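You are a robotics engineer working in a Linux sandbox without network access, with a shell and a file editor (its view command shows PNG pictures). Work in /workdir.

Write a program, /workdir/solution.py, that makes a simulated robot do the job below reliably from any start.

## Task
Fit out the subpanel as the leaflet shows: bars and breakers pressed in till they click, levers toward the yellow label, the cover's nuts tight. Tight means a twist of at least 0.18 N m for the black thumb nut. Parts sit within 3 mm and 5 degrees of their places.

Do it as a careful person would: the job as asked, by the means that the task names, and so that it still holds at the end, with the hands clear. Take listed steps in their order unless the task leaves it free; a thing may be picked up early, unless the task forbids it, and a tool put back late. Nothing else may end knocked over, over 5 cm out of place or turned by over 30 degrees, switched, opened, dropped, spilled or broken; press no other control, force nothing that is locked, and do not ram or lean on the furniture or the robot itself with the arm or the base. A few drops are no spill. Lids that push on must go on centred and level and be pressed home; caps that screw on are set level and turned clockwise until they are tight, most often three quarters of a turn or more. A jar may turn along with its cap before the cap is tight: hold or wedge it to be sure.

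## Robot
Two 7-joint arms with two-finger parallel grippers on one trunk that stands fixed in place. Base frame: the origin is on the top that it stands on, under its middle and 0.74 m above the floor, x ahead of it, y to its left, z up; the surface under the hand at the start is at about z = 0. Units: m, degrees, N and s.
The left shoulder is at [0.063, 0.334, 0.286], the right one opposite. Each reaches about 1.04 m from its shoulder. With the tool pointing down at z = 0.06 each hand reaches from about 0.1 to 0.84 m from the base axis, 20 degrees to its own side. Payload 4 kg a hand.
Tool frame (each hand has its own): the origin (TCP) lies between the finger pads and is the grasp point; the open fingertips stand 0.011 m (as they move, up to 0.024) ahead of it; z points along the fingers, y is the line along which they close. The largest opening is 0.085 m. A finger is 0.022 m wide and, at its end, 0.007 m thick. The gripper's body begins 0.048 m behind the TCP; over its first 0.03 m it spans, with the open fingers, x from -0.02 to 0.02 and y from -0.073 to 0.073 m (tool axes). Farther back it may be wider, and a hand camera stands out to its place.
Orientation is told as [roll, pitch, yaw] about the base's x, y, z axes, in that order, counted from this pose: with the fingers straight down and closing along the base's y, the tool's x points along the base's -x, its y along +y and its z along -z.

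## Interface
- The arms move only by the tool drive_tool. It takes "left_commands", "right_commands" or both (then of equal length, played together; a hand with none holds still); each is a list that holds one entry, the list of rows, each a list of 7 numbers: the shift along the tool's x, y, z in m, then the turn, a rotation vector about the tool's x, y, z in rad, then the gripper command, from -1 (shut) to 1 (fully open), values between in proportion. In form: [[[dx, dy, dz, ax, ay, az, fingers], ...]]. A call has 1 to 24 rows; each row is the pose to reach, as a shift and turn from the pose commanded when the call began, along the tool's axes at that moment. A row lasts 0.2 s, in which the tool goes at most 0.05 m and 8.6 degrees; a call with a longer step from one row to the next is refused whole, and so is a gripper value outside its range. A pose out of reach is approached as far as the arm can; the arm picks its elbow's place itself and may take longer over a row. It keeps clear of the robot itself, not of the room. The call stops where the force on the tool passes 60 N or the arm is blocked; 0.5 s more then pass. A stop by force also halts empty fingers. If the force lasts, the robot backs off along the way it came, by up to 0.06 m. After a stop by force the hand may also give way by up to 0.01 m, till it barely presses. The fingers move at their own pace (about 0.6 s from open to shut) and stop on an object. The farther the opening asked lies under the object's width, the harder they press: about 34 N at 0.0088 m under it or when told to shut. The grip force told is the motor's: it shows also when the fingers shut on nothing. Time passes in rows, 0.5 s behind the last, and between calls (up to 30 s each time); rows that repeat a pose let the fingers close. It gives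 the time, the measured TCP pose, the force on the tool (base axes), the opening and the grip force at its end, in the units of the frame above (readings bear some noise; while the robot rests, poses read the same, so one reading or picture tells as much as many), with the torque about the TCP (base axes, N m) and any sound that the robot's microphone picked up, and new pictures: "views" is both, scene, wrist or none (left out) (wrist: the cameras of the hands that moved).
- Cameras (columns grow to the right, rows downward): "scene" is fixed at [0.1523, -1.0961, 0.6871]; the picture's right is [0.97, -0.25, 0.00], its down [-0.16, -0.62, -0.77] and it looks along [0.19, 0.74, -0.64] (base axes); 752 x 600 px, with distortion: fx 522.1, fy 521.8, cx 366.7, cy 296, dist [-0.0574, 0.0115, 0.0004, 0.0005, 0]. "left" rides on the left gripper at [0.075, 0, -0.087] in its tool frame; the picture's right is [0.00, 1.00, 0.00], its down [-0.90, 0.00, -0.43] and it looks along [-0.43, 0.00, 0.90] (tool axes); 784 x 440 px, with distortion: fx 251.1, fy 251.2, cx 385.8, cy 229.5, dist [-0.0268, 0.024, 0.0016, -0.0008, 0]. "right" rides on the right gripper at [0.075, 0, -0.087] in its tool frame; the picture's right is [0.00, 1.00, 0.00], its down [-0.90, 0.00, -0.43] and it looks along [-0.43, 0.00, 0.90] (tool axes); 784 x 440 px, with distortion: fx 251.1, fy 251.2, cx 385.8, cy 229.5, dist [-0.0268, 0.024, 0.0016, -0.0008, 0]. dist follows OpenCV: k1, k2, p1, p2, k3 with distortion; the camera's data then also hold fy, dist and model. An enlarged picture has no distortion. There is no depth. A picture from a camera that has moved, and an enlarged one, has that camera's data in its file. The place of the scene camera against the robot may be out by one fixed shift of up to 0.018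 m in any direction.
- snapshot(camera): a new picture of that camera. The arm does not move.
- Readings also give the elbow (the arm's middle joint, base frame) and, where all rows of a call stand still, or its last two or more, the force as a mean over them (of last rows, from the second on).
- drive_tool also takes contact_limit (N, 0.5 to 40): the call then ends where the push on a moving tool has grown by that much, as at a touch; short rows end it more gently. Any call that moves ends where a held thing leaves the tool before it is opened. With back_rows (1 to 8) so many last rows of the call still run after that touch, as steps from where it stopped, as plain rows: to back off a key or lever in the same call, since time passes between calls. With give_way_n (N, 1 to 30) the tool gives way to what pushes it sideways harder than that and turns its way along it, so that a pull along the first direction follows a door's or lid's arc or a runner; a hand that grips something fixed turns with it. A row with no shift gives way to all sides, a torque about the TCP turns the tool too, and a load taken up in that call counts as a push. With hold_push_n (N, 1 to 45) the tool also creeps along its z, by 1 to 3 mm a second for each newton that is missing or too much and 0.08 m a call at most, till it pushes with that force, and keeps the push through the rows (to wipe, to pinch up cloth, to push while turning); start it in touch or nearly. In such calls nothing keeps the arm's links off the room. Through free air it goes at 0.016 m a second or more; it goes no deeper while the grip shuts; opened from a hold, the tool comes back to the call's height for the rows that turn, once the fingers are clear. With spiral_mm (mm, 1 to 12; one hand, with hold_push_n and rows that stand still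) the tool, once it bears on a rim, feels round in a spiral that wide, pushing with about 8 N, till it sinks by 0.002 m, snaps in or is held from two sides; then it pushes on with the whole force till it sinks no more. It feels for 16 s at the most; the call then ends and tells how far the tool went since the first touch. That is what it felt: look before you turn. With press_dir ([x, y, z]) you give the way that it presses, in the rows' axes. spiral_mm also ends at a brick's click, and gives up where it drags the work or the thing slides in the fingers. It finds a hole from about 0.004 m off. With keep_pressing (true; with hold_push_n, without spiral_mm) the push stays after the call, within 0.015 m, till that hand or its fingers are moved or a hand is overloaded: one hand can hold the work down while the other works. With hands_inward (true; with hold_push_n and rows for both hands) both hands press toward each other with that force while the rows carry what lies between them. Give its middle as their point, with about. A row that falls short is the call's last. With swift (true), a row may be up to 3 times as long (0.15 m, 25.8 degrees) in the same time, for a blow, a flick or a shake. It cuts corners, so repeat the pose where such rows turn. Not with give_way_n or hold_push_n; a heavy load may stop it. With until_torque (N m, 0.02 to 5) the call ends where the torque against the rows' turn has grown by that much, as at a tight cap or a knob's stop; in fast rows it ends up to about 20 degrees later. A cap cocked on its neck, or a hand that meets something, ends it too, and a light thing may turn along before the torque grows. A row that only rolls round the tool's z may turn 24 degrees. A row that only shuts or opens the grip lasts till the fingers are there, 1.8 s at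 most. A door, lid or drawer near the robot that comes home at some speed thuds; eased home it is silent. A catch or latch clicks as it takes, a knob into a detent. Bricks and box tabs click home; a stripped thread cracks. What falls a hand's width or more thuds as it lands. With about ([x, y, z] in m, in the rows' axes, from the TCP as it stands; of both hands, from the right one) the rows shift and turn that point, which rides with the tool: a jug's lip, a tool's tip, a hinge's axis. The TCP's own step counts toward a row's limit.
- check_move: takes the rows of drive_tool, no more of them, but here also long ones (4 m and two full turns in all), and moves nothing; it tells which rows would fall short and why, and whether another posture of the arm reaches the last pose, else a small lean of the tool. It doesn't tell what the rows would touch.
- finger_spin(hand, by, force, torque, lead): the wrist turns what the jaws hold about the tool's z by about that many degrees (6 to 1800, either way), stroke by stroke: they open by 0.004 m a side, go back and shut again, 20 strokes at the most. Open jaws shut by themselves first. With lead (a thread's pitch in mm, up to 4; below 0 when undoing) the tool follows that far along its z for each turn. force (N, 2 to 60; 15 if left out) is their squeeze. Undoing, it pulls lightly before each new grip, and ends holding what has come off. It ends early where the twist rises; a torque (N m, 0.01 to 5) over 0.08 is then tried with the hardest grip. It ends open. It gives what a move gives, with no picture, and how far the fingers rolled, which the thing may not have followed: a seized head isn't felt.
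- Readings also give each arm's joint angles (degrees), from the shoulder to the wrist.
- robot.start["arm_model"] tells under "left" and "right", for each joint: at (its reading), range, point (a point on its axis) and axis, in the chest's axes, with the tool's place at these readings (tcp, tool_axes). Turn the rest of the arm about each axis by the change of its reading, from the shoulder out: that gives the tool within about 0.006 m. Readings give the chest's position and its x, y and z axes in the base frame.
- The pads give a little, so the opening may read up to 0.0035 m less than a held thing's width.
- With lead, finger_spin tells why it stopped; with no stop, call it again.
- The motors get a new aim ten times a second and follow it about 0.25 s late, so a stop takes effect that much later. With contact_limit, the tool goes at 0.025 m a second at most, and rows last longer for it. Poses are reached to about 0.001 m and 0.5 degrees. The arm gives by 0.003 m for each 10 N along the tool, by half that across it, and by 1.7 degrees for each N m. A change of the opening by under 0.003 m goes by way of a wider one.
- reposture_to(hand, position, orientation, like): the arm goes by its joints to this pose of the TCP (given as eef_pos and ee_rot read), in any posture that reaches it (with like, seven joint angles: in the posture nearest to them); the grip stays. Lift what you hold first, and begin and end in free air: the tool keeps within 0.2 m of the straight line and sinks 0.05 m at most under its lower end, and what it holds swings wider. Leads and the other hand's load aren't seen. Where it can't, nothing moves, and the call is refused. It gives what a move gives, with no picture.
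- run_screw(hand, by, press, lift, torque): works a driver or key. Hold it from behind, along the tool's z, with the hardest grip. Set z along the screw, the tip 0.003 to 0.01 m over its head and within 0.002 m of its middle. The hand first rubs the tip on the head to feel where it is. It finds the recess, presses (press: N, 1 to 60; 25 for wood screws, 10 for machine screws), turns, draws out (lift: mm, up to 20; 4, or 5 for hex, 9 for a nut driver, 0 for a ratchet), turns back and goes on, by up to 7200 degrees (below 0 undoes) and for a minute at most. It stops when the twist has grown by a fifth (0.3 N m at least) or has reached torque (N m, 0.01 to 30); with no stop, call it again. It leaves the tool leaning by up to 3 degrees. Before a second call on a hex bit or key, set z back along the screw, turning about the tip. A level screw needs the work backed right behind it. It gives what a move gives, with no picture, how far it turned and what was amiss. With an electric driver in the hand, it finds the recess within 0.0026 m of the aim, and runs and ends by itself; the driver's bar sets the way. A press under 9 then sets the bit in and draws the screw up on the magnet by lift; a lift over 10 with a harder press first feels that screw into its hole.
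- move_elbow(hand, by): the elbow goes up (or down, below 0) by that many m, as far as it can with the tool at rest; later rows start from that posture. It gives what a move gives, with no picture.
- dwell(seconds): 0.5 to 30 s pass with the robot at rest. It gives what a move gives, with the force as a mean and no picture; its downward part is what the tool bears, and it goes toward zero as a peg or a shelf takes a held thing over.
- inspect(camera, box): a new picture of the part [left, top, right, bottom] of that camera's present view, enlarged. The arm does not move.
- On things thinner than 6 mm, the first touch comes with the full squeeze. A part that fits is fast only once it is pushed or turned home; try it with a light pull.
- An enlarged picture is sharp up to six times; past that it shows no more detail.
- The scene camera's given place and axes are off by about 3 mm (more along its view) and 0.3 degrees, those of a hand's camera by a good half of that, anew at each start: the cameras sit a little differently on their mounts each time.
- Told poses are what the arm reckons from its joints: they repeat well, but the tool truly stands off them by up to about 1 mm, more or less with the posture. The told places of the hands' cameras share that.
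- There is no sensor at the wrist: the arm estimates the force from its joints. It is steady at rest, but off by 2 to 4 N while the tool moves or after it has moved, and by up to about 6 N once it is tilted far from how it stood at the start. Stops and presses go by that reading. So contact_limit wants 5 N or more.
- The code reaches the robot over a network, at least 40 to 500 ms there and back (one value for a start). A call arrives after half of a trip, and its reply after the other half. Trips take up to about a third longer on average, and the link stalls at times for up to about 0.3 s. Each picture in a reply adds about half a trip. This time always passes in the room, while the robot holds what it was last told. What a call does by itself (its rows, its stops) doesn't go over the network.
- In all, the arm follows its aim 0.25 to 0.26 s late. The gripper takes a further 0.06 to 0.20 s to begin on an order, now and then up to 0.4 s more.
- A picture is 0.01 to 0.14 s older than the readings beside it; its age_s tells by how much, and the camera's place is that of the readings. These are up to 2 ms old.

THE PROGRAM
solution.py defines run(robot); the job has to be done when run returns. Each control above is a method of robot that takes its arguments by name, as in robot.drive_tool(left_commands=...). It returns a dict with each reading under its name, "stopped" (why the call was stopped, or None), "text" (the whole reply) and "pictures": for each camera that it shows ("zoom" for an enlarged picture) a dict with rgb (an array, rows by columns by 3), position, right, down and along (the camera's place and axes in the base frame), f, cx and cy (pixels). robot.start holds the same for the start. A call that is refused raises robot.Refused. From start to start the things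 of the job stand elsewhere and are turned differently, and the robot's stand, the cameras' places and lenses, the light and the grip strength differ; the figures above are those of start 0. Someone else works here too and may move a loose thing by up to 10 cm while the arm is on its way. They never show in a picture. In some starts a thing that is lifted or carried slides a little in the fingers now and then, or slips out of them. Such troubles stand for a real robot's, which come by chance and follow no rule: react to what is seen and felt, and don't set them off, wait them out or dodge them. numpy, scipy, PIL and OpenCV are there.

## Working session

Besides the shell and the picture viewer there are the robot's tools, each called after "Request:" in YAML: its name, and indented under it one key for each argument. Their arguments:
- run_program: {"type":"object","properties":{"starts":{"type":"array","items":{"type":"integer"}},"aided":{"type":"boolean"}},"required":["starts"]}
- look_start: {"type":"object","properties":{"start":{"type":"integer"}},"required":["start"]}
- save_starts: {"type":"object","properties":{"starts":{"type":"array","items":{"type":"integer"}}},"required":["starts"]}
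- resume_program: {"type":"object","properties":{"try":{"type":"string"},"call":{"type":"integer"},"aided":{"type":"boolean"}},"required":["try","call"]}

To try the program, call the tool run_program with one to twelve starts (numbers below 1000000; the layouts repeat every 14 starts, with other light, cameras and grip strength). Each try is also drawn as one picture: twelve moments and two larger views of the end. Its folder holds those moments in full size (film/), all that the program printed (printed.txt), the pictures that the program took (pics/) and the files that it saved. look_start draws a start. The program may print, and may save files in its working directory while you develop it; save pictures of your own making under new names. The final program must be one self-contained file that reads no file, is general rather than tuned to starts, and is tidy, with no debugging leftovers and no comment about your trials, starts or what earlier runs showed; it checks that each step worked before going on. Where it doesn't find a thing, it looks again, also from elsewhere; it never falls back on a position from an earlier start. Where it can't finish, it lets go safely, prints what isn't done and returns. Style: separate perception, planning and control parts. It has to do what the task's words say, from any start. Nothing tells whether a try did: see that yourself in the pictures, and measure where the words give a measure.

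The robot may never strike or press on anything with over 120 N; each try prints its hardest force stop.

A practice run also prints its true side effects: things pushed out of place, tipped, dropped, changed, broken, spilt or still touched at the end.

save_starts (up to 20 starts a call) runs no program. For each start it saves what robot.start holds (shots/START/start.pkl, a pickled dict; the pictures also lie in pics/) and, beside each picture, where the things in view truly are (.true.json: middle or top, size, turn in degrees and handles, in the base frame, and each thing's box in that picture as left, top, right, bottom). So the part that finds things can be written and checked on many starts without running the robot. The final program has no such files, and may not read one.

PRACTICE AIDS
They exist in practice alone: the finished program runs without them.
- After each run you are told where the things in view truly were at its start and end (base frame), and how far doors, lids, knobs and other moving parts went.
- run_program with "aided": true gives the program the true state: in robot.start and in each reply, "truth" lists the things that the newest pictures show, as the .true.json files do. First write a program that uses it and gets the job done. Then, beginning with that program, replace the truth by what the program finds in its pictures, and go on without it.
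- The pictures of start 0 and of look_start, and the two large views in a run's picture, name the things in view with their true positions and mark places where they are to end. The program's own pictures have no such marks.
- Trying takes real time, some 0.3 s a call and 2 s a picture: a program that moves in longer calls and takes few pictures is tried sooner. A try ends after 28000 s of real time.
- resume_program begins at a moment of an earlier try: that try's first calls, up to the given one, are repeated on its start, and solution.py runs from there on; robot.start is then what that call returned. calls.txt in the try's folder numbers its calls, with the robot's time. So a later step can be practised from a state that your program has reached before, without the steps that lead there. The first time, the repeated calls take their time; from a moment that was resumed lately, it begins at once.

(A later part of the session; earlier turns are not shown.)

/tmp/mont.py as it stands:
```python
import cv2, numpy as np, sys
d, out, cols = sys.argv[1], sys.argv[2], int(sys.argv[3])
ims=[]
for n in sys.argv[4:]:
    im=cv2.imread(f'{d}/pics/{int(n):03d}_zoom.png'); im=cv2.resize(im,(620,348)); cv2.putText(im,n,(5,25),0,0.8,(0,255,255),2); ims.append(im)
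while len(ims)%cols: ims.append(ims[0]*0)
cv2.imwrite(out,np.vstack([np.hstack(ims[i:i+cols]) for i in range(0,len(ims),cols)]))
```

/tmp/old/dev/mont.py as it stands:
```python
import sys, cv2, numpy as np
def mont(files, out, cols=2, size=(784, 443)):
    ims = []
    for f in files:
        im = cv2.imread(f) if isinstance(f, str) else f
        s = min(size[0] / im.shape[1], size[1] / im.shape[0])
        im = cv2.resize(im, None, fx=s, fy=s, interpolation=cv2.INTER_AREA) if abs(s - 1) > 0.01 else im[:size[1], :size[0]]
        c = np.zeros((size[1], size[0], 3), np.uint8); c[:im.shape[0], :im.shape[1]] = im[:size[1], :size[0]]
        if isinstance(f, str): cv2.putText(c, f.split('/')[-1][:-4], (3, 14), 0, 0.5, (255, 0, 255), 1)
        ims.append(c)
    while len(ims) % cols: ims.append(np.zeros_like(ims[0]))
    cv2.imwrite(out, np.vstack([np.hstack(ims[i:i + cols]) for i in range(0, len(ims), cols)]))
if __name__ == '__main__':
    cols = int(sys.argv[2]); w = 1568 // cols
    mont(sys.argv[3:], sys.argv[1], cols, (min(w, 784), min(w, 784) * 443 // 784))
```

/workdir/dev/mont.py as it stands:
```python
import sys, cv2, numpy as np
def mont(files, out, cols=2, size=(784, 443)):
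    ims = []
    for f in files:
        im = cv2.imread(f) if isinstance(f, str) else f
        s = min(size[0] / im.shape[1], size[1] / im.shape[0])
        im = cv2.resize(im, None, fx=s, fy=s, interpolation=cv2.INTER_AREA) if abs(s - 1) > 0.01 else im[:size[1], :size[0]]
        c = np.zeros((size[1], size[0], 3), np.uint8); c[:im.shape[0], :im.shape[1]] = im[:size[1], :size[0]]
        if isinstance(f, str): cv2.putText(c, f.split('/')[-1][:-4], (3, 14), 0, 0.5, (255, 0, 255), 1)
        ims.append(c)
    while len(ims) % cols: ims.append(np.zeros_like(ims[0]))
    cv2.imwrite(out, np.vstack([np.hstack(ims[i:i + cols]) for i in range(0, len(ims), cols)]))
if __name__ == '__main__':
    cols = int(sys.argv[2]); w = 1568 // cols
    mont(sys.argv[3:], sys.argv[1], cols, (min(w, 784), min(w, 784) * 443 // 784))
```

Request:
run_program:
  starts: [125,124,114,115,116]

```text
start 125: the program ran to its end; ended at 1900 s after 818 calls; force stops 0; side effects: none; picture: runs/050_start125/film.png
truly, at the start (base frame, m): subpanel housing middle [0.241, -0.029, 0.044], turned -87.0 degrees; cable grommet middle [0.438, 0.293, 0.019], turned -56.0 degrees; cable grommet middle [0.332, 0.451, 0.019], turned 174.0 degrees; subpanel cover middle [0.338, -0.374, 0.015], turned 6.0 degrees; green double breaker middle [0.488, 0.088, 0.033], turned -5.0 degrees; red breaker middle [0.459, 0.473, 0.037], turned -111.0 degrees; yellow breaker middle [0.411, 0.556, 0.033], turned -158.0 degrees; blue breaker middle [0.139, 0.254, 0.033], turned 8.0 degrees; red breaker middle [0.269, 0.575, 0.033], turned -86.0 degrees; blue breaker middle [0.527, 0.551, 0.033], turned -44.0 degrees; yellow breaker middle [0.439, 0.181, 0.033], turned 148.0 degrees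; white neutral bar middle [0.338, -0.374, 0.016], turned 6.0 degrees; green ground bar middle [0.157, 0.425, 0.012], turned -8.0 degrees; black thumb nut middle [0.341, 0.352, 0.015], turned -55.0 degrees; black thumb nut middle [0.501, 0.172, 0.011], turned 88.0 degrees; subpanel leaflet middle [0.649, 0.04, 0.133], turned -88.0 degrees
truly, at the end (base frame, m): subpanel housing middle [0.241, -0.029, 0.044], turned -86.0 degrees; cable grommet middle [0.252, -0.181, 0.056], turned -87.0 degrees; cable grommet middle [0.231, 0.124, 0.056], turned 94.0 degrees; subpanel cover middle [0.242, -0.029, 0.083], turned -86.0 degrees; green double breaker middle [0.236, 0.047, 0.063], turned -86.0 degrees; red breaker middle [0.239, 0.009, 0.063], turned -86.0 degrees; yellow breaker middle [0.24, -0.016, 0.063], turned -86.0 degrees; blue breaker middle [0.246, -0.092, 0.063], turned -86.0 degrees; red breaker middle [0.244, -0.067, 0.063], turned -86.0 degrees; blue breaker middle [0.242, -0.041, 0.063], turned -86.0 degrees; yellow breaker middle [0.247, -0.117, 0.063], turned -86.0 degrees; black thumb nut middle [0.324, -0.157, 0.085], turned -151.0 degrees; black thumb nut middle [0.158, 0.1, 0.085], turned -14.0 degrees
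white bar: it slipped out of the fingers
white bar: the fingers met something
white bar: the fingers met something
white bar: it is not where it was
white bar: it slipped out of the fingers
blue breaker: it slipped out of the fingers
grommet: it lies otherwise than it seemed
The subpanel is fitted out.

start 124: the program ran to its end; ended at 1326 s after 657 calls; force stops 0; side effects: none; picture: runs/050_start124/film.png
truly, at the start (base frame, m): subpanel housing middle [0.376, 0.178, 0.044], turned -92.0 degrees; cable grommet middle [0.206, 0.316, 0.015], turned -96.0 degrees; cable grommet middle [0.201, 0.198, 0.015], turned -122.0 degrees; subpanel cover middle [0.356, -0.253, 0.015], turned 3.0 degrees; green double breaker middle [0.38, 0.428, 0.037], turned -90.0 degrees; red breaker middle [0.475, 0.568, 0.037], turned -90.0 degrees; yellow breaker middle [0.532, 0.294, 0.033], turned 175.0 degrees; blue breaker middle [0.28, 0.438, 0.037], turned 158.0 degrees; red breaker middle [0.363, 0.663, 0.033], turned -119.0 degrees; blue breaker middle [0.482, 0.449, 0.037], turned 22.0 degrees; yellow breaker middle [0.519, 0.672, 0.033], turned 19.0 degrees; white neutral bar middle [0.466, -0.062, 0.012], turned 152.0 degrees; green ground bar middle [0.144, 0.452, 0.012], turned 144.0 degrees; black thumb nut middle [0.305, 0.542, 0.015], turned 51.0 degrees; black thumb nut middle [0.039, 0.455, 0.011], turned -27.0 degrees; cream breaker tray middle [0.375, 0.49, 0.007], turned -90.0 degrees
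truly, at the end (base frame, m): subpanel housing middle [0.376, 0.178, 0.044], turned -92.0 degrees; cable grommet middle [0.382, 0.331, 0.056], turned -92.0 degrees; cable grommet middle [0.372, 0.025, 0.056], turned -92.0 degrees; subpanel cover middle [0.376, 0.179, 0.083], turned -92.0 degrees; green double breaker middle [0.379, 0.254, 0.063], turned -92.0 degrees; red breaker middle [0.377, 0.216, 0.063], turned -92.0 degrees; yellow breaker middle [0.373, 0.089, 0.063], turned -92.0 degrees; blue breaker middle [0.374, 0.114, 0.063], turned -92.0 degrees; red breaker middle [0.375, 0.139, 0.063], turned -92.0 degrees; blue breaker middle [0.376, 0.165, 0.063], turned -92.0 degrees; yellow breaker middle [0.377, 0.19, 0.063], turned -92.0 degrees; black thumb nut middle [0.307, 0.314, 0.085], turned -18.0 degrees; black thumb nut middle [0.446, 0.041, 0.085], turned -93.0 degrees; cream breaker tray middle [0.375, 0.49, 0.007], turned -90.0 degrees
The subpanel is fitted out.

start 114: the program ran to its end; ended at 1327 s after 672 calls; force stops 0; side effects: none; picture: runs/050_start114/film.png
truly, at the start (base frame, m): subpanel housing middle [0.347, 0.179, 0.044], turned -170.0 degrees; cable grommet middle [0.16, 0.658, 0.015], turned -124.0 degrees; cable grommet middle [0.341, 0.514, 0.019], turned 43.0 degrees; subpanel cover middle [0.387, -0.262, 0.015], turned 6.0 degrees; green double breaker middle [0.152, 0.417, 0.033], turned 169.0 degrees; red breaker middle [0.342, 0.424, 0.037], turned -177.0 degrees; yellow breaker middle [0.475, 0.464, 0.037], turned -90.0 degrees; blue breaker middle [0.176, 0.541, 0.033], turned 47.0 degrees; red breaker middle [0.246, 0.683, 0.033], turned -5.0 degrees; blue breaker middle [0.475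, 0.412, 0.037], turned -90.0 degrees; yellow breaker middle [0.456, 0.56, 0.037], turned -121.0 degrees; white neutral bar middle [0.443, -0.014, 0.012], turned 159.0 degrees; green ground bar middle [0.297, 0.49, 0.016], turned -90.0 degrees; black thumb nut middle [0.39, 0.413, 0.015], turned 160.0 degrees; black thumb nut middle [0.395, 0.334, 0.013], turned -16.0 degrees; cream breaker tray middle [0.376, 0.49, 0.007], turned -90.0 degrees
truly, at the end (base frame, m): subpanel housing middle [0.347, 0.18, 0.044], turned -169.0 degrees; cable grommet middle [0.196, 0.152, 0.056], turned 11.0 degrees; cable grommet middle [0.497, 0.208, 0.056], turned 11.0 degrees; subpanel cover middle [0.348, 0.181, 0.083], turned 11.0 degrees; red breaker middle [0.31, 0.173, 0.063], turned -169.0 degrees; yellow breaker middle [0.36, 0.182, 0.063], turned -169.0 degrees; blue breaker middle [0.285, 0.168, 0.063], turned -169.0 degrees; red breaker middle [0.385, 0.187, 0.063], turned -169.0 degrees; blue breaker middle [0.335, 0.177, 0.063], turned -169.0 degrees; yellow breaker middle [0.26, 0.163, 0.063], turned -169.0 degrees; white neutral bar middle [0.359, 0.115, 0.044], turned -169.0 degrees; green ground bar middle [0.335, 0.245, 0.044], turned -170.0 degrees; black thumb nut middle [0.465, 0.277, 0.085], turned 97.0 degrees; black thumb nut middle [0.229, 0.082, 0.085], turned -98.0 degrees; cream breaker tray middle [0.376, 0.49, 0.007], turned -90.0 degrees
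blue breaker: it slipped out of the fingers
The subpanel is fitted out.

start 115: the program ran to its end; ended at 1216 s after 640 calls; force stops 0; side effects: none; picture: runs/050_start115/film.png
truly, at the start (base frame, m): subpanel housing middle [0.346, 0.22, 0.044], turned -91.0 degrees; cable grommet middle [0.043, 0.603, 0.015], turned -112.0 degrees; cable grommet middle [0.126, 0.213, 0.015], turned 173.0 degrees; subpanel cover middle [0.287, -0.211, 0.015], turned 2.0 degrees; green double breaker middle [0.33, 0.478, 0.037], turned -90.0 degrees; red breaker middle [0.239, 0.47, 0.037], turned 37.0 degrees; yellow breaker middle [0.425, 0.514, 0.037], turned -90.0 degrees; blue breaker middle [0.096, 0.521, 0.033], turned 68.0 degrees; red breaker middle [0.4, 0.749, 0.033], turned 8.0 degrees; blue breaker middle [0.333, 0.555, 0.037], turned 176.0 degrees; yellow breaker middle [0.328, 0.735, 0.033], turned 75.0 degrees; white neutral bar middle [0.189, -0.015, 0.012], turned 160.0 degrees; green ground bar middle [0.206, 0.703, 0.012], turned 143.0 degrees; black thumb nut middle [0.189, 0.609, 0.015], turned 88.0 degrees; black thumb nut middle [0.153, 0.413, 0.011], turned 159.0 degrees; subpanel leaflet middle [0.59, 0.168, 0.133], turned -89.0 degrees
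truly, at the end (base frame, m): subpanel housing middle [0.346, 0.221, 0.044], turned -91.0 degrees; cable grommet middle [0.349, 0.374, 0.056], turned 89.0 degrees; cable grommet middle [0.344, 0.068, 0.056], turned -91.0 degrees; subpanel cover middle [0.346, 0.222, 0.083], turned 89.0 degrees; green double breaker middle [0.347, 0.298, 0.063], turned -91.0 degrees; red breaker middle [0.346, 0.183, 0.063], turned -91.0 degrees; yellow breaker middle [0.346, 0.234, 0.063], turned -91.0 degrees; blue breaker middle [0.345, 0.158, 0.063], turned -91.0 degrees; red breaker middle [0.347, 0.259, 0.063], turned -91.0 degrees; blue breaker middle [0.346, 0.209, 0.063], turned -91.0 degrees; yellow breaker middle [0.345, 0.132, 0.063], turned -91.0 degrees; green ground bar middle [0.28, 0.222, 0.044], turned 89.0 degrees; black thumb nut middle [0.274, 0.356, 0.085], turned -28.0 degrees; black thumb nut middle [0.418, 0.086, 0.085], turned 71.0 degrees; cream breaker tray middle [0.33, 0.539, 0.007], turned -90.0 degrees
The subpanel is fitted out.

start 116: the program ran to its end; ended at 1741 s after 727 calls; force stops 0; side effects: none; picture: runs/050_start116/film.png
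truly, at the start (base frame, m): subpanel housing middle [0.297, -0.243, 0.044], turned 178.0 degrees; cable grommet middle [0.219, 0.214, 0.019], turned -42.0 degrees; subpanel cover middle [0.294, -0.594, 0.015], turned 9.0 degrees; green double breaker middle [0.265, 0.335, 0.033], turned -176.0 degrees; red breaker middle [0.348, 0.315, 0.033], turned 72.0 degrees; yellow breaker middle [0.113, -0.047, 0.033], turned 32.0 degrees; blue breaker middle [0.451, 0.082, 0.037], turned 35.0 degrees; red breaker middle [0.3, 0.133, 0.037], turned 29.0 degrees; blue breaker middle [0.116, 0.108, 0.033], turned 172.0 degrees; yellow breaker middle [0.425, 0.217, 0.037], turned -59.0 degrees; white neutral bar middle [0.269, -0.397, 0.012], turned -170.0 degrees; green ground bar middle [0.307, 0.045, 0.016], turned 180.0 degrees; black thumb nut middle [0.178, 0.124, 0.015], turned -86.0 degrees; black thumb nut middle [0.487, -0.021, 0.011], turned -38.0 degrees; red t-shirt middle [0.62, -0.581, 0.034], its own corners (two of the hem, then the upper outer ends) [[0.598, -0.611, 0.001], [0.608, -0.553, 0.001], [0.588, -0.487, 0.001], [0.663, -0.632, 0.001]], the middle of its top edge [0.624, -0.546, 0.06], 17% lying open; brown cover tray middle [0.294, -0.594, 0.007], turned -81.0 degrees
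truly, at the end (base frame, m): subpanel housing middle [0.297, -0.242, 0.044], turned 178.0 degrees; cable grommet middle [0.144, -0.238, 0.056], turned 178.0 degrees; subpanel cover middle [0.298, -0.242, 0.083], turned 178.0 degrees; green double breaker middle [0.373, -0.244, 0.063], turned 178.0 degrees; red breaker middle [0.258, -0.241, 0.063], turned 179.0 degrees; yellow breaker middle [0.208, -0.24, 0.063], turned 178.0 degrees; blue breaker middle [0.284, -0.242, 0.063], turned 178.0 degrees; red breaker middle [0.335, -0.243, 0.063], turned 178.0 degrees; blue breaker middle [0.233, -0.241, 0.063], turned 178.0 degrees; yellow breaker middle [0.309, -0.243, 0.063], turned 178.0 degrees; white neutral bar middle [0.295, -0.308, 0.044], turned 179.0 degrees; green ground bar middle [0.298, -0.176, 0.044], turned 178.0 degrees; black thumb nut middle [0.161, -0.313, 0.085], turned -78.0 degrees; black thumb nut middle [0.433, -0.172, 0.085], turned -105.0 degrees; brown cover tray middle [0.294, -0.594, 0.007], turned -81.0 degrees
green breaker: it is not where it was
The subpanel is fitted out.
```

```bash
cd /workdir; python3 dev/mont.py /tmp/m.png 6 $(ls runs/050_start125/pics/*.png | sed -n '12,71p')
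```

```text
(no output)
```

View /tmp/m.png

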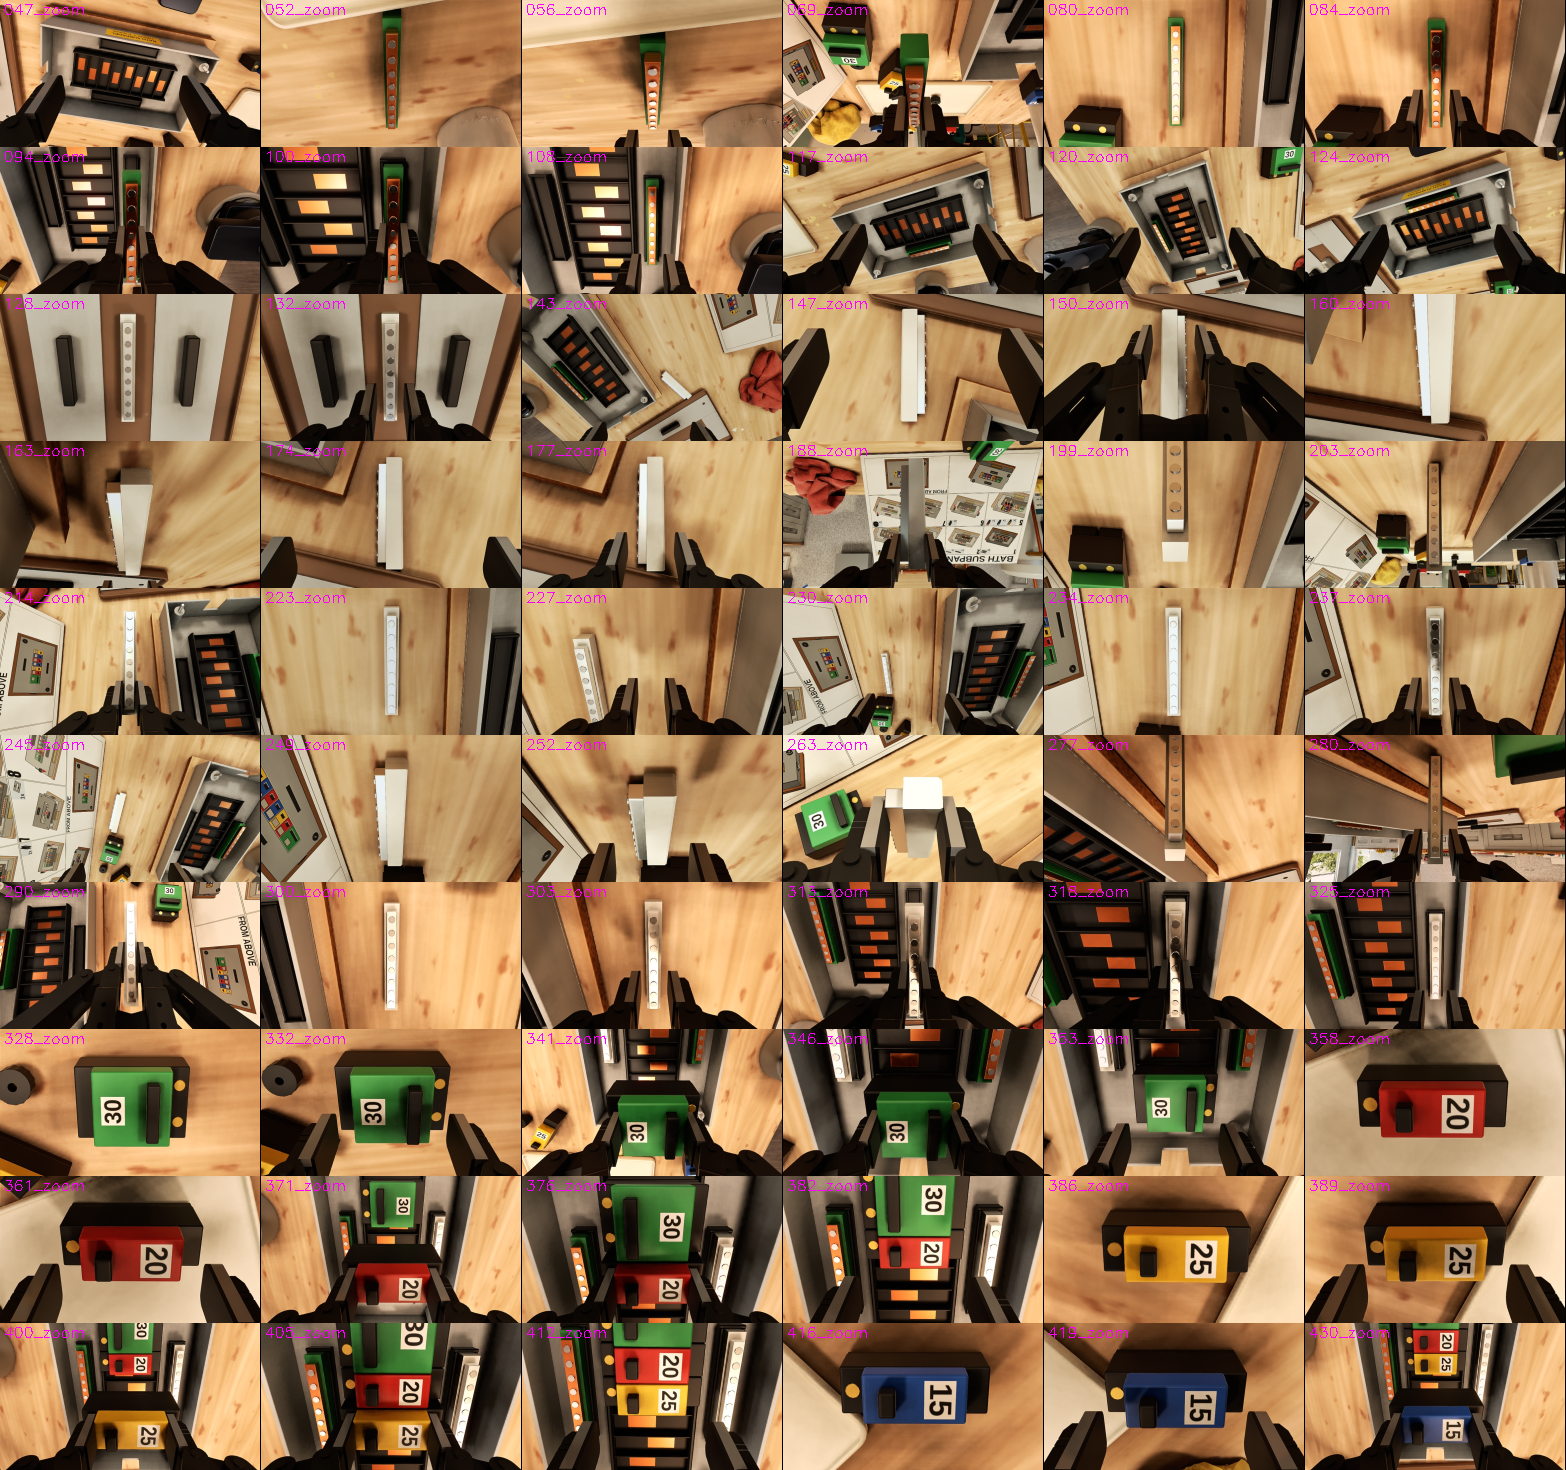

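Request:
run_program:
  starts: [117,118,119,120,121]

```text
start 117: the program ran to its end; ended at 939 s after 447 calls; force stops 0; side effects: none; picture: runs/051_start117/film.png
truly, at the start (base frame, m): subpanel housing middle [0.368, 0.219, 0.044], turned -82.0 degrees; cable grommet middle [0.105, 0.418, 0.015], turned 146.0 degrees; subpanel cover middle [0.287, -0.226, 0.015], turned -3.0 degrees; green double breaker middle [0.33, 0.478, 0.037], turned -90.0 degrees; red breaker middle [0.312, 0.543, 0.037], turned 86.0 degrees; yellow breaker middle [0.431, 0.482, 0.037], turned -121.0 degrees; blue breaker middle [0.101, 0.513, 0.033], turned 177.0 degrees; red breaker middle [0.321, 0.725, 0.033], turned 122.0 degrees; blue breaker middle [0.547, 0.49, 0.033], turned 23.0 degrees; yellow breaker middle [0.425, 0.566, 0.037], turned -90.0 degrees; white neutral bar middle [0.183, -0.028, 0.012], turned 14.0 degrees; green ground bar middle [0.247, 0.54, 0.016], turned -90.0 degrees; black thumb nut middle [0.43, 0.611, 0.015], turned -141.0 degrees; black thumb nut middle [0.128, 0.68, 0.011], turned 132.0 degrees; subpanel leaflet middle [0.628, 0.199, 0.133], turned -88.0 degrees; cream breaker tray middle [0.325, 0.54, 0.007], turned -90.0 degrees
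truly, at the end (base frame, m): subpanel housing middle [0.368, 0.219, 0.044], turned -82.0 degrees; cable grommet middle [0.105, 0.418, 0.015], turned 146.0 degrees; cable grommet middle [0.093, 0.249, 0.015], turned 33.0 degrees; subpanel cover middle [0.287, -0.226, 0.015], turned -3.0 degrees; green double breaker middle [0.357, 0.294, 0.063], turned -82.0 degrees; red breaker middle [0.374, 0.181, 0.063], turned -82.0 degrees; yellow breaker middle [0.431, 0.482, 0.037], turned -121.0 degrees; blue breaker middle [0.37, 0.206, 0.063], turned -82.0 degrees; red breaker middle [0.363, 0.257, 0.063], turned -81.0 degrees; blue breaker middle [0.547, 0.49, 0.033], turned 23.0 degrees; yellow breaker middle [0.366, 0.232, 0.063], turned -82.0 degrees; white neutral bar middle [0.433, 0.229, 0.044], turned 98.0 degrees; green ground bar middle [0.303, 0.209, 0.044], turned -82.0 degrees; black thumb nut middle [0.43, 0.611, 0.015], turned -141.0 degrees; black thumb nut middle [0.128, 0.68, 0.011], turned 132.0 degrees; cream breaker tray middle [0.325, 0.54, 0.007], turned -90.0 degrees
blue breaker: none is in sight and within reach
blue breaker: none is in sight and within reach
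blue breaker: none is in sight and within reach
blue breaker: none is in sight and within reach
blue breaker: none is in sight and within reach
blue breaker: none is in sight and within reach
blue breaker: none is in sight and within reach
blue breaker: none is in sight and within reach
blue breaker: none is in sight and within reach
blue breaker: none is in sight and within reach
blue breaker: none is in sight and within reach
blue breaker: none is in sight and within reach
blue breaker: none is in sight and within reach
blue breaker: none is in sight and within reach
blue breaker: none is in sight and within reach
blue breaker: none is in sight and within reach
blue breaker: none is in sight and within reach
blue breaker: none is in sight and within reach
blue breaker: none is in sight and within reach
blue breaker: none is in sight and within reach
Stopped: the blue breaker could not be fitted. Not done: blue breaker, yellow breaker, grommet, grommet, cover, thumb nut, thumb nut.

start 118: the program ran to its end; ended at 1229 s after 572 calls; force stops 0; side effects: none; picture: runs/051_start118/film.png
truly, at the start (base frame, m): subpanel housing middle [0.43, 0.174, 0.044], turned -85.0 degrees; cable grommet middle [0.482, 0.674, 0.015], turned -144.0 degrees; cable grommet middle [0.258, 0.075, 0.015], turned -116.0 degrees; subpanel cover middle [0.338, -0.271, 0.015], turned 11.0 degrees; green double breaker middle [0.38, 0.428, 0.037], turned -90.0 degrees; red breaker middle [0.475, 0.568, 0.037], turned -90.0 degrees; yellow breaker middle [0.475, 0.464, 0.037], turned -90.0 degrees; blue breaker middle [0.237, 0.687, 0.033], turned -160.0 degrees; red breaker middle [0.304, 0.455, 0.037], turned 179.0 degrees; blue breaker middle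 [0.475, 0.412, 0.037], turned -90.0 degrees; yellow breaker middle [0.419, 0.678, 0.033], turned 180.0 degrees; white neutral bar middle [0.455, -0.056, 0.012], turned 156.0 degrees; green ground bar middle [0.165, 0.371, 0.012], turned 80.0 degrees; black thumb nut middle [0.203, 0.215, 0.011], turned -22.0 degrees; black thumb nut middle [0.23, 0.333, 0.011], turned -176.0 degrees; yellow t-shirt middle [0.66, 0.551, 0.034], its own corners (two of the hem, then the upper outer ends) [[0.682, 0.58, 0.001], [0.672, 0.523, 0.001], [0.692, 0.456, 0.001], [0.617, 0.601, 0.001]], the middle of its top edge [0.656, 0.516, 0.06], 17% lying open
truly, at the end (base frame, m): subpanel housing middle [0.43, 0.174, 0.044], turned -85.0 degrees; cable grommet middle [0.416, 0.326, 0.056], turned 95.0 degrees; cable grommet middle [0.444, 0.021, 0.056], turned -85.0 degrees; subpanel cover middle [0.43, 0.174, 0.083], turned 95.0 degrees; green double breaker middle [0.423, 0.25, 0.063], turned -85.0 degrees; red breaker middle [0.426, 0.212, 0.063], turned -85.0 degrees; yellow breaker middle [0.428, 0.186, 0.063], turned -85.0 degrees; blue breaker middle [0.435, 0.11, 0.063], turned -85.0 degrees; red breaker middle [0.433, 0.136, 0.063], turned -85.0 degrees; blue breaker middle [0.431, 0.161, 0.063], turned -85.0 degrees; yellow breaker middle [0.438, 0.085, 0.063], turned -85.0 degrees; black thumb nut middle [0.515, 0.047, 0.085], turned -124.0 degrees; cream breaker tray middle [0.375, 0.49, 0.007], turned -90.0 degrees
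The subpanel is fitted out.

start 119: the program ran to its end; ended at 1377 s after 689 calls; force stops 0; side effects: none; picture: runs/051_start119/film.png
truly, at the start (base frame, m): subpanel housing middle [0.328, 0.125, 0.044], turned -169.0 degrees; cable grommet middle [0.175, 0.592, 0.015], turned 19.0 degrees; cable grommet middle [0.157, 0.337, 0.015], turned 112.0 degrees; subpanel cover middle [0.323, -0.266, 0.015], turned -7.0 degrees; green double breaker middle [0.142, 0.519, 0.033], turned 76.0 degrees; red breaker middle [0.277, 0.66, 0.033], turned 94.0 degrees; yellow breaker middle [0.288, 0.565, 0.037], turned 117.0 degrees; blue breaker middle [0.406, 0.536, 0.037], turned 5.0 degrees; red breaker middle [0.439, 0.707, 0.033], turned -147.0 degrees; blue breaker middle [0.475, 0.412, 0.037], turned -90.0 degrees; yellow breaker middle [0.466, 0.533, 0.037], turned 162.0 degrees; white neutral bar middle [0.445, -0.092, 0.012], turned -178.0 degrees; green ground bar middle [0.335, 0.461, 0.016], turned -8.0 degrees; black thumb nut middle [0.24, 0.448, 0.016], turned -134.0 degrees; black thumb nut middle [0.137, 0.441, 0.011], turned -26.0 degrees; subpanel leaflet middle [0.659, 0.124, 0.133], turned -82.0 degrees
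truly, at the end (base frame, m): subpanel housing middle [0.327, 0.127, 0.044], turned -169.0 degrees; cable grommet middle [0.477, 0.157, 0.056], turned 11.0 degrees; cable grommet middle [0.178, 0.098, 0.056], turned 11.0 degrees; subpanel cover middle [0.327, 0.128, 0.083], turned -169.0 degrees; green double breaker middle [0.402, 0.142, 0.063], turned -169.0 degrees; red breaker middle [0.29, 0.12, 0.063], turned -169.0 degrees; yellow breaker middle [0.24, 0.11, 0.063], turned -169.0 degrees; blue breaker middle [0.265, 0.115, 0.063], turned -169.0 degrees; red breaker middle [0.365, 0.135, 0.063], turned -169.0 degrees; blue breaker middle [0.315, 0.125, 0.063], turned -169.0 degrees; yellow breaker middle [0.34, 0.13, 0.063], turned -169.0 degrees; white neutral bar middle [0.34, 0.063, 0.044], turned -169.0 degrees; green ground bar middle [0.314, 0.192, 0.044], turned 11.0 degrees; black thumb nut middle [0.21, 0.028, 0.085], turned -52.0 degrees; black thumb nut middle [0.444, 0.226, 0.085], turned -88.0 degrees; cream breaker tray middle [0.375, 0.49, 0.007], turned -90.0 degrees
green bar: it slipped out of the fingers
thumb nut: it lies otherwise than it seemed
The subpanel is fitted out.

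start 120: the program ran to its end; ended at 1241 s after 631 calls; force stops 0; side effects: none; picture: runs/051_start120/film.png
truly, at the start (base frame, m): subpanel housing middle [0.302, 0.15, 0.044], turned 0.0 degrees; cable grommet middle [0.229, 0.645, 0.015], turned 60.0 degrees; cable grommet middle [0.28, 0.574, 0.019], turned 126.0 degrees; subpanel cover middle [0.368, -0.228, 0.015], turned 10.0 degrees; green double breaker middle [0.397, 0.418, 0.037], turned -87.0 degrees; red breaker middle [0.54, 0.296, 0.033], turned 6.0 degrees; yellow breaker middle [0.49, 0.458, 0.037], turned -87.0 degrees; blue breaker middle [0.391, 0.552, 0.037], turned -87.0 degrees; red breaker middle [0.158, 0.365, 0.033], turned 123.0 degrees; blue breaker middle [0.493, 0.406, 0.037], turned -87.0 degrees; yellow breaker middle [0.491, 0.564, 0.037], turned -48.0 degrees; white neutral bar middle [0.226, -0.014, 0.012], turned -149.0 degrees; green ground bar middle [0.396, 0.673, 0.012], turned 153.0 degrees; black thumb nut middle [0.313, 0.504, 0.015], turned -56.0 degrees; black thumb nut middle [0.099, 0.474, 0.011], turned -76.0 degrees; subpanel leaflet middle [0.679, 0.107, 0.133], turned -91.0 degrees
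truly, at the end (base frame, m): subpanel housing middle [0.301, 0.151, 0.044], turned 1.0 degrees; cable grommet middle [0.149, 0.149, 0.056], turned 1.0 degrees; cable grommet middle [0.455, 0.153, 0.056], turned 1.0 degrees; subpanel cover middle [0.302, 0.151, 0.083], turned 1.0 degrees; green double breaker middle [0.225, 0.15, 0.063], turned 1.0 degrees; red breaker middle [0.263, 0.15, 0.063], turned 0.0 degrees; yellow breaker middle [0.39, 0.152, 0.063], turned 1.0 degrees; blue breaker middle [0.365, 0.151, 0.063], turned 1.0 degrees; red breaker middle [0.34, 0.151, 0.063], turned 1.0 degrees; blue breaker middle [0.314, 0.151, 0.063], turned 1.0 degrees; yellow breaker middle [0.289, 0.151, 0.063], turned 1.0 degrees; white neutral bar middle [0.301, 0.217, 0.044], turned -179.0 degrees; green ground bar middle [0.302, 0.085, 0.044], turned 1.0 degrees; black thumb nut middle [0.168, 0.075, 0.085], turned 125.0 degrees; black thumb nut middle [0.435, 0.226, 0.085], turned -134.0 degrees; cream breaker tray middle [0.389, 0.48, 0.007], turned -87.0 degrees
The subpanel is fitted out.

start 121: the program ran to its end; ended at 1360 s after 649 calls; force stops 0; side effects: none; picture: runs/051_start121/film.png
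truly, at the start (base frame, m): subpanel housing middle [0.392, 0.17, 0.044], turned -87.0 degrees; cable grommet middle [0.504, 0.659, 0.015], turned 67.0 degrees; cable grommet middle [0.235, 0.437, 0.019], turned -26.0 degrees; subpanel cover middle [0.352, -0.254, 0.015], turned 12.0 degrees; green double breaker middle [0.131, 0.48, 0.033], turned 55.0 degrees; red breaker middle [0.475, 0.568, 0.037], turned -90.0 degrees; yellow breaker middle [0.462, 0.437, 0.037], turned -152.0 degrees; blue breaker middle [0.324, 0.561, 0.037], turned 161.0 degrees; red breaker middle [0.108, 0.583, 0.033], turned -43.0 degrees; blue breaker middle [0.176, 0.197, 0.033], turned 16.0 degrees; yellow breaker middle [0.361, 0.702, 0.033], turned -55.0 degrees; white neutral bar middle [0.489, -0.077, 0.012], turned -177.0 degrees; green ground bar middle [0.37, 0.462, 0.016], turned 150.0 degrees; black thumb nut middle [0.444, 0.659, 0.011], turned 71.0 degrees; black thumb nut middle [0.139, 0.328, 0.011], turned 54.0 degrees; cream breaker tray middle [0.375, 0.49, 0.007], turned -90.0 degrees
truly, at the end (base frame, m): subpanel housing middle [0.392, 0.17, 0.044], turned -87.0 degrees; cable grommet middle [0.383, 0.322, 0.056], turned -86.0 degrees; cable grommet middle [0.4, 0.017, 0.056], turned -87.0 degrees; subpanel cover middle [0.392, 0.171, 0.083], turned 93.0 degrees; green double breaker middle [0.387, 0.246, 0.063], turned -87.0 degrees; red breaker middle [0.39, 0.208, 0.063], turned -87.0 degrees; yellow breaker middle [0.397, 0.081, 0.063], turned -87.0 degrees; blue breaker middle [0.392, 0.157, 0.063], turned -87.0 degrees; red breaker middle [0.394, 0.132, 0.063], turned -87.0 degrees; blue breaker middle [0.395, 0.106, 0.063], turned -87.0 degrees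; yellow breaker middle [0.391, 0.182, 0.063], turned -87.0 degrees; white neutral bar middle [0.458, 0.173, 0.044], turned -87.0 degrees; green ground bar middle [0.326, 0.166, 0.044], turned 93.0 degrees; black thumb nut middle [0.31, 0.299, 0.085], turned 3.0 degrees; black thumb nut middle [0.473, 0.04, 0.085], turned 61.0 degrees; cream breaker tray middle [0.375, 0.49, 0.007], turned -90.0 degrees
thumb nut: it is not where it was
The subpanel is fitted out.
```

```bash
cd /workdir; ls runs/051_start117/pics/*.png | wc -l; python3 dev/mont.py /tmp/m.png 4 $(ls runs/051_start117/pics/*.png | sed -n '4,9p') $(ls runs/051_start117/pics/*.png | tail -18); sed -n '/^def blobs/,$p' src/30_find.py; grep -n "def colours" -A28 src/*.py | cut -d- -f3-
```

```text
110
def blobs(picture, colour, others):
    """The middles of the patches of a colour that have a part's size and that no known thing explains."""
    pixels_per_mm = picture.focal[0] * MM / (picture.eye[2] - 0.03)
    mask = (picture.colours[colour] & ~picture.shown(others)).astype(np.uint8)
    outlines = cv2.findContours(mask, cv2.RETR_LIST, cv2.CHAIN_APPROX_SIMPLE)[0]
    cv2.drawContours(mask, [hole for hole in outlines if cv2.contourArea(hole) < 400 * pixels_per_mm ** 2], -1, 1,
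                     cv2.FILLED)
    size = cv2.getStructuringElement(cv2.MORPH_ELLIPSE, (round(6 * pixels_per_mm) | 1,) * 2)
    mask = cv2.morphologyEx(mask, cv2.MORPH_OPEN if colour in ('black', 'dim') else cv2.MORPH_CLOSE, size)
    least, most = {'black': (200, 3000), 'dim': (400, 900), 'green': (35, 6000)}.get(colour, (150, 6000))
    for contour in cv2.findContours(mask, cv2.RETR_EXTERNAL, cv2.CHAIN_APPROX_SIMPLE)[0]:
        moments = cv2.moments(cv2.convexHull(contour))
        if moments['m00'] > 0:
            pixel = np.array([moments['m10'], moments['m01']]) / moments['m00']
            spot = picture.on_level(pixel, 0.03)[0]
            area = moments['m00'] * (((spot - picture.eye) @ picture.pose[:3, 2]) / picture.focal[0] / MM) ** 2
            if least < area < most and picture.holds(pixel, 8):
                yield pixel


def find_parts(pictures, wanted, table):
    """The wanted parts (a list of kinds) that show in the pictures besides the things known."""
    found, known = [], table.bodies()

    def keep(candidates):
        for part in sorted(candidates, key=lambda t: -t.score):
            alone = all(t.shape.gap(carry(inverse(t.pose), [part.middle]))[0] > 0.008 for t in found)
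            if part.score > LEAST_SCORE and alone and sum(t.kind is part.kind for t in found) < wanted.count(part.kind):
                found.append(part)
                known.append((part.shape, part.pose))

    def explained(picture, pixel, candidates):
        bodies = [(t.shape, t.pose) for t in candidates if t.score > 0.8]
        return np.isfinite(cast(bodies, picture.eye, picture.rays(pixel))[0][0])

    if COVER in wanted:
        guesses = TopView(pictures, 0.007, y=table.span).slabs(darkness, 0.207, 0.052, without=known)
        fit = find_large(pictures, COVER.shape, [shift(z=0.003) @ guess for guess in guesses])
        keep([Thing(COVER.shape, fit.pose, COVER, fit.score)])
    for colour in ('green', 'blue', 'red', 'yellow', 'black', 'pale'):
        kinds = [kind for kind in dict.fromkeys(wanted) if kind.mark == colour]
        if not kinds:
            continue
        if colour == 'pale':
            hiding = [body for body in known if body[0] is not COVER.shape]
            slabs = TopView(pictures, 0.018, y=table.span).slabs(paleness, 0.106, 0.014, range(0, 180, 6),
                                                                 without=hiding)
            seeds = [(p, p.project(spot)) for spot in (s[:3, 3] + 0.018 * UP for s in slabs)
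                     for p in best_views(pictures, spot, 2)]
        else:
            shades = itertools.product(pictures, ('black', 'dim') if colour == 'black' else (colour,))
            seeds = [(p, pixel) for p, shade in shades
                     for pixel in blobs(p, shade, known) if table.holds(p.on_level(pixel, 0.03)[0])]
        candidates = []
        for picture, pixel in sorted(seeds, key=lambda seed: seed[0].rays(seed[1])[0, 2]):
            if not explained(picture, pixel, candidates):
                parts = [part_on_ray(picture, kind, pixel, kind.rests[:1], known) for kind in kinds]
                if max(t.score for t in parts) < 0.8:
                    tumbled = max((part_on_ray(picture, kind, pixel, kind.rests[1:], known) for kind in kinds),
                                  key=lambda t: t.score)
                    tumbled.score **= 2
                    parts.append(tumbled)
                candidates.append(max(parts, key=lambda t: t.score))
        keep(candidates)
    return found


def find_span(pictures):
    """Where the table ends to the right and to the left: between these ends the rows of the top view are bright."""
    view = TopView(pictures, 0.0, x=(0.12, 0.54))
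    y, profile = view.points[:, 0, 1], np.percentile(view.of(lambda p: p.smooth[..., 1]), 88, axis=1)
    bright = np.clip(profile / np.median(profile[np.abs(y) < 0.25]) - 0.62, -0.15, 0.15) * (view.seen.mean(1) > 0.7)
    middle = max(y[np.abs(y) < 0.35], key=lambda middle: bright[np.abs(y - middle) < TABLE_WIDTH / 2].sum())
    return middle - TABLE_WIDTH / 2, middle + TABLE_WIDTH / 2


def find_room(pictures, table):
    """Places on the bare wood, or under loose parts: x, y and how far the wood reaches around each."""
    view = TopView(pictures, 0.0, x=(0.05, 0.62), y=table.span)
    wood = cv2.medianBlur((np.abs(view.of(lambda p: p.coolness) - 0.03) < 0.26).astype(np.uint8), 9) > 0
    loose = [(part.shape, part.pose) for part in table.parts if part.kind is not COVER]
    vacant = view.of(lambda p: p.shown(loose).astype(np.uint8)) > 0
    room = cv2.distanceTransform(np.pad((wood | vacant) & view.seen, 1).astype(np.uint8), cv2.DIST_L2, 5)[1:-1, 1:-1]
    return np.dstack([view.points[..., :2], room * view.CELL])[::3, ::3].reshape(-1, 3)
src/20_fit.py:65:    def colours(self):
        """Masks of the colours that tell the parts apart."""
        red, green, blue = self.logs
        exposure = np.percentile(self.smooth.max(2), 80)
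        bright = self.smooth.max(2) / exposure
        masks = {'red': (red - green > 0.8) & (green - blue < 0.5),
                 'green': (green - red > 0.05) & (2 * green - red - blue > 0.35) & (green > blue),
                 'blue': (blue - green > 0.15) & (blue - red > 0.4),
                 'yellow': (green - blue > 0.65) & (red - green < 0.42 * (green - blue)) & (green - red < 0.2)
                 & (bright > 0.4)}
        plain = ~np.any(list(masks.values()), 0)
        brightest_black = np.select([self.coolness > 0.15, self.coolness > 0], [0.5, 0.4], 0.15)
        return {**masks, 'black': plain & (bright < brightest_black), 'dim': plain & (bright < 0.4),
                'pale': (self.coolness > 0.25) & (bright > 0.4), 'brass': (red - blue > 0.5) & (bright > 0.5),
                'white': (self.coolness > 0.25) & (self.smooth[..., 2] > 0.72 * exposure)}


def sample(image, pixels):
    pixels = pixels.astype(np.float32)
    return cv2.remap(image, pixels[..., 0], pixels[..., 1], cv2.INTER_LINEAR,
                     borderMode=cv2.BORDER_REPLICATE).astype(np.float32)


def cast(bodies, eye, rays):
    """The depth and material that each ray meets first among (shape, pose) pairs."""
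    depth, material = np.full(len(rays), np.inf), np.full(len(rays), TABLE)
    for shape, pose in bodies:
        found, kind = shape.cast(carry(inverse(pose), eye), rays @ pose[:3, :3], pose[2, :3])
        material, depth = np.where(found < depth, kind, material), np.minimum(found, depth)
```

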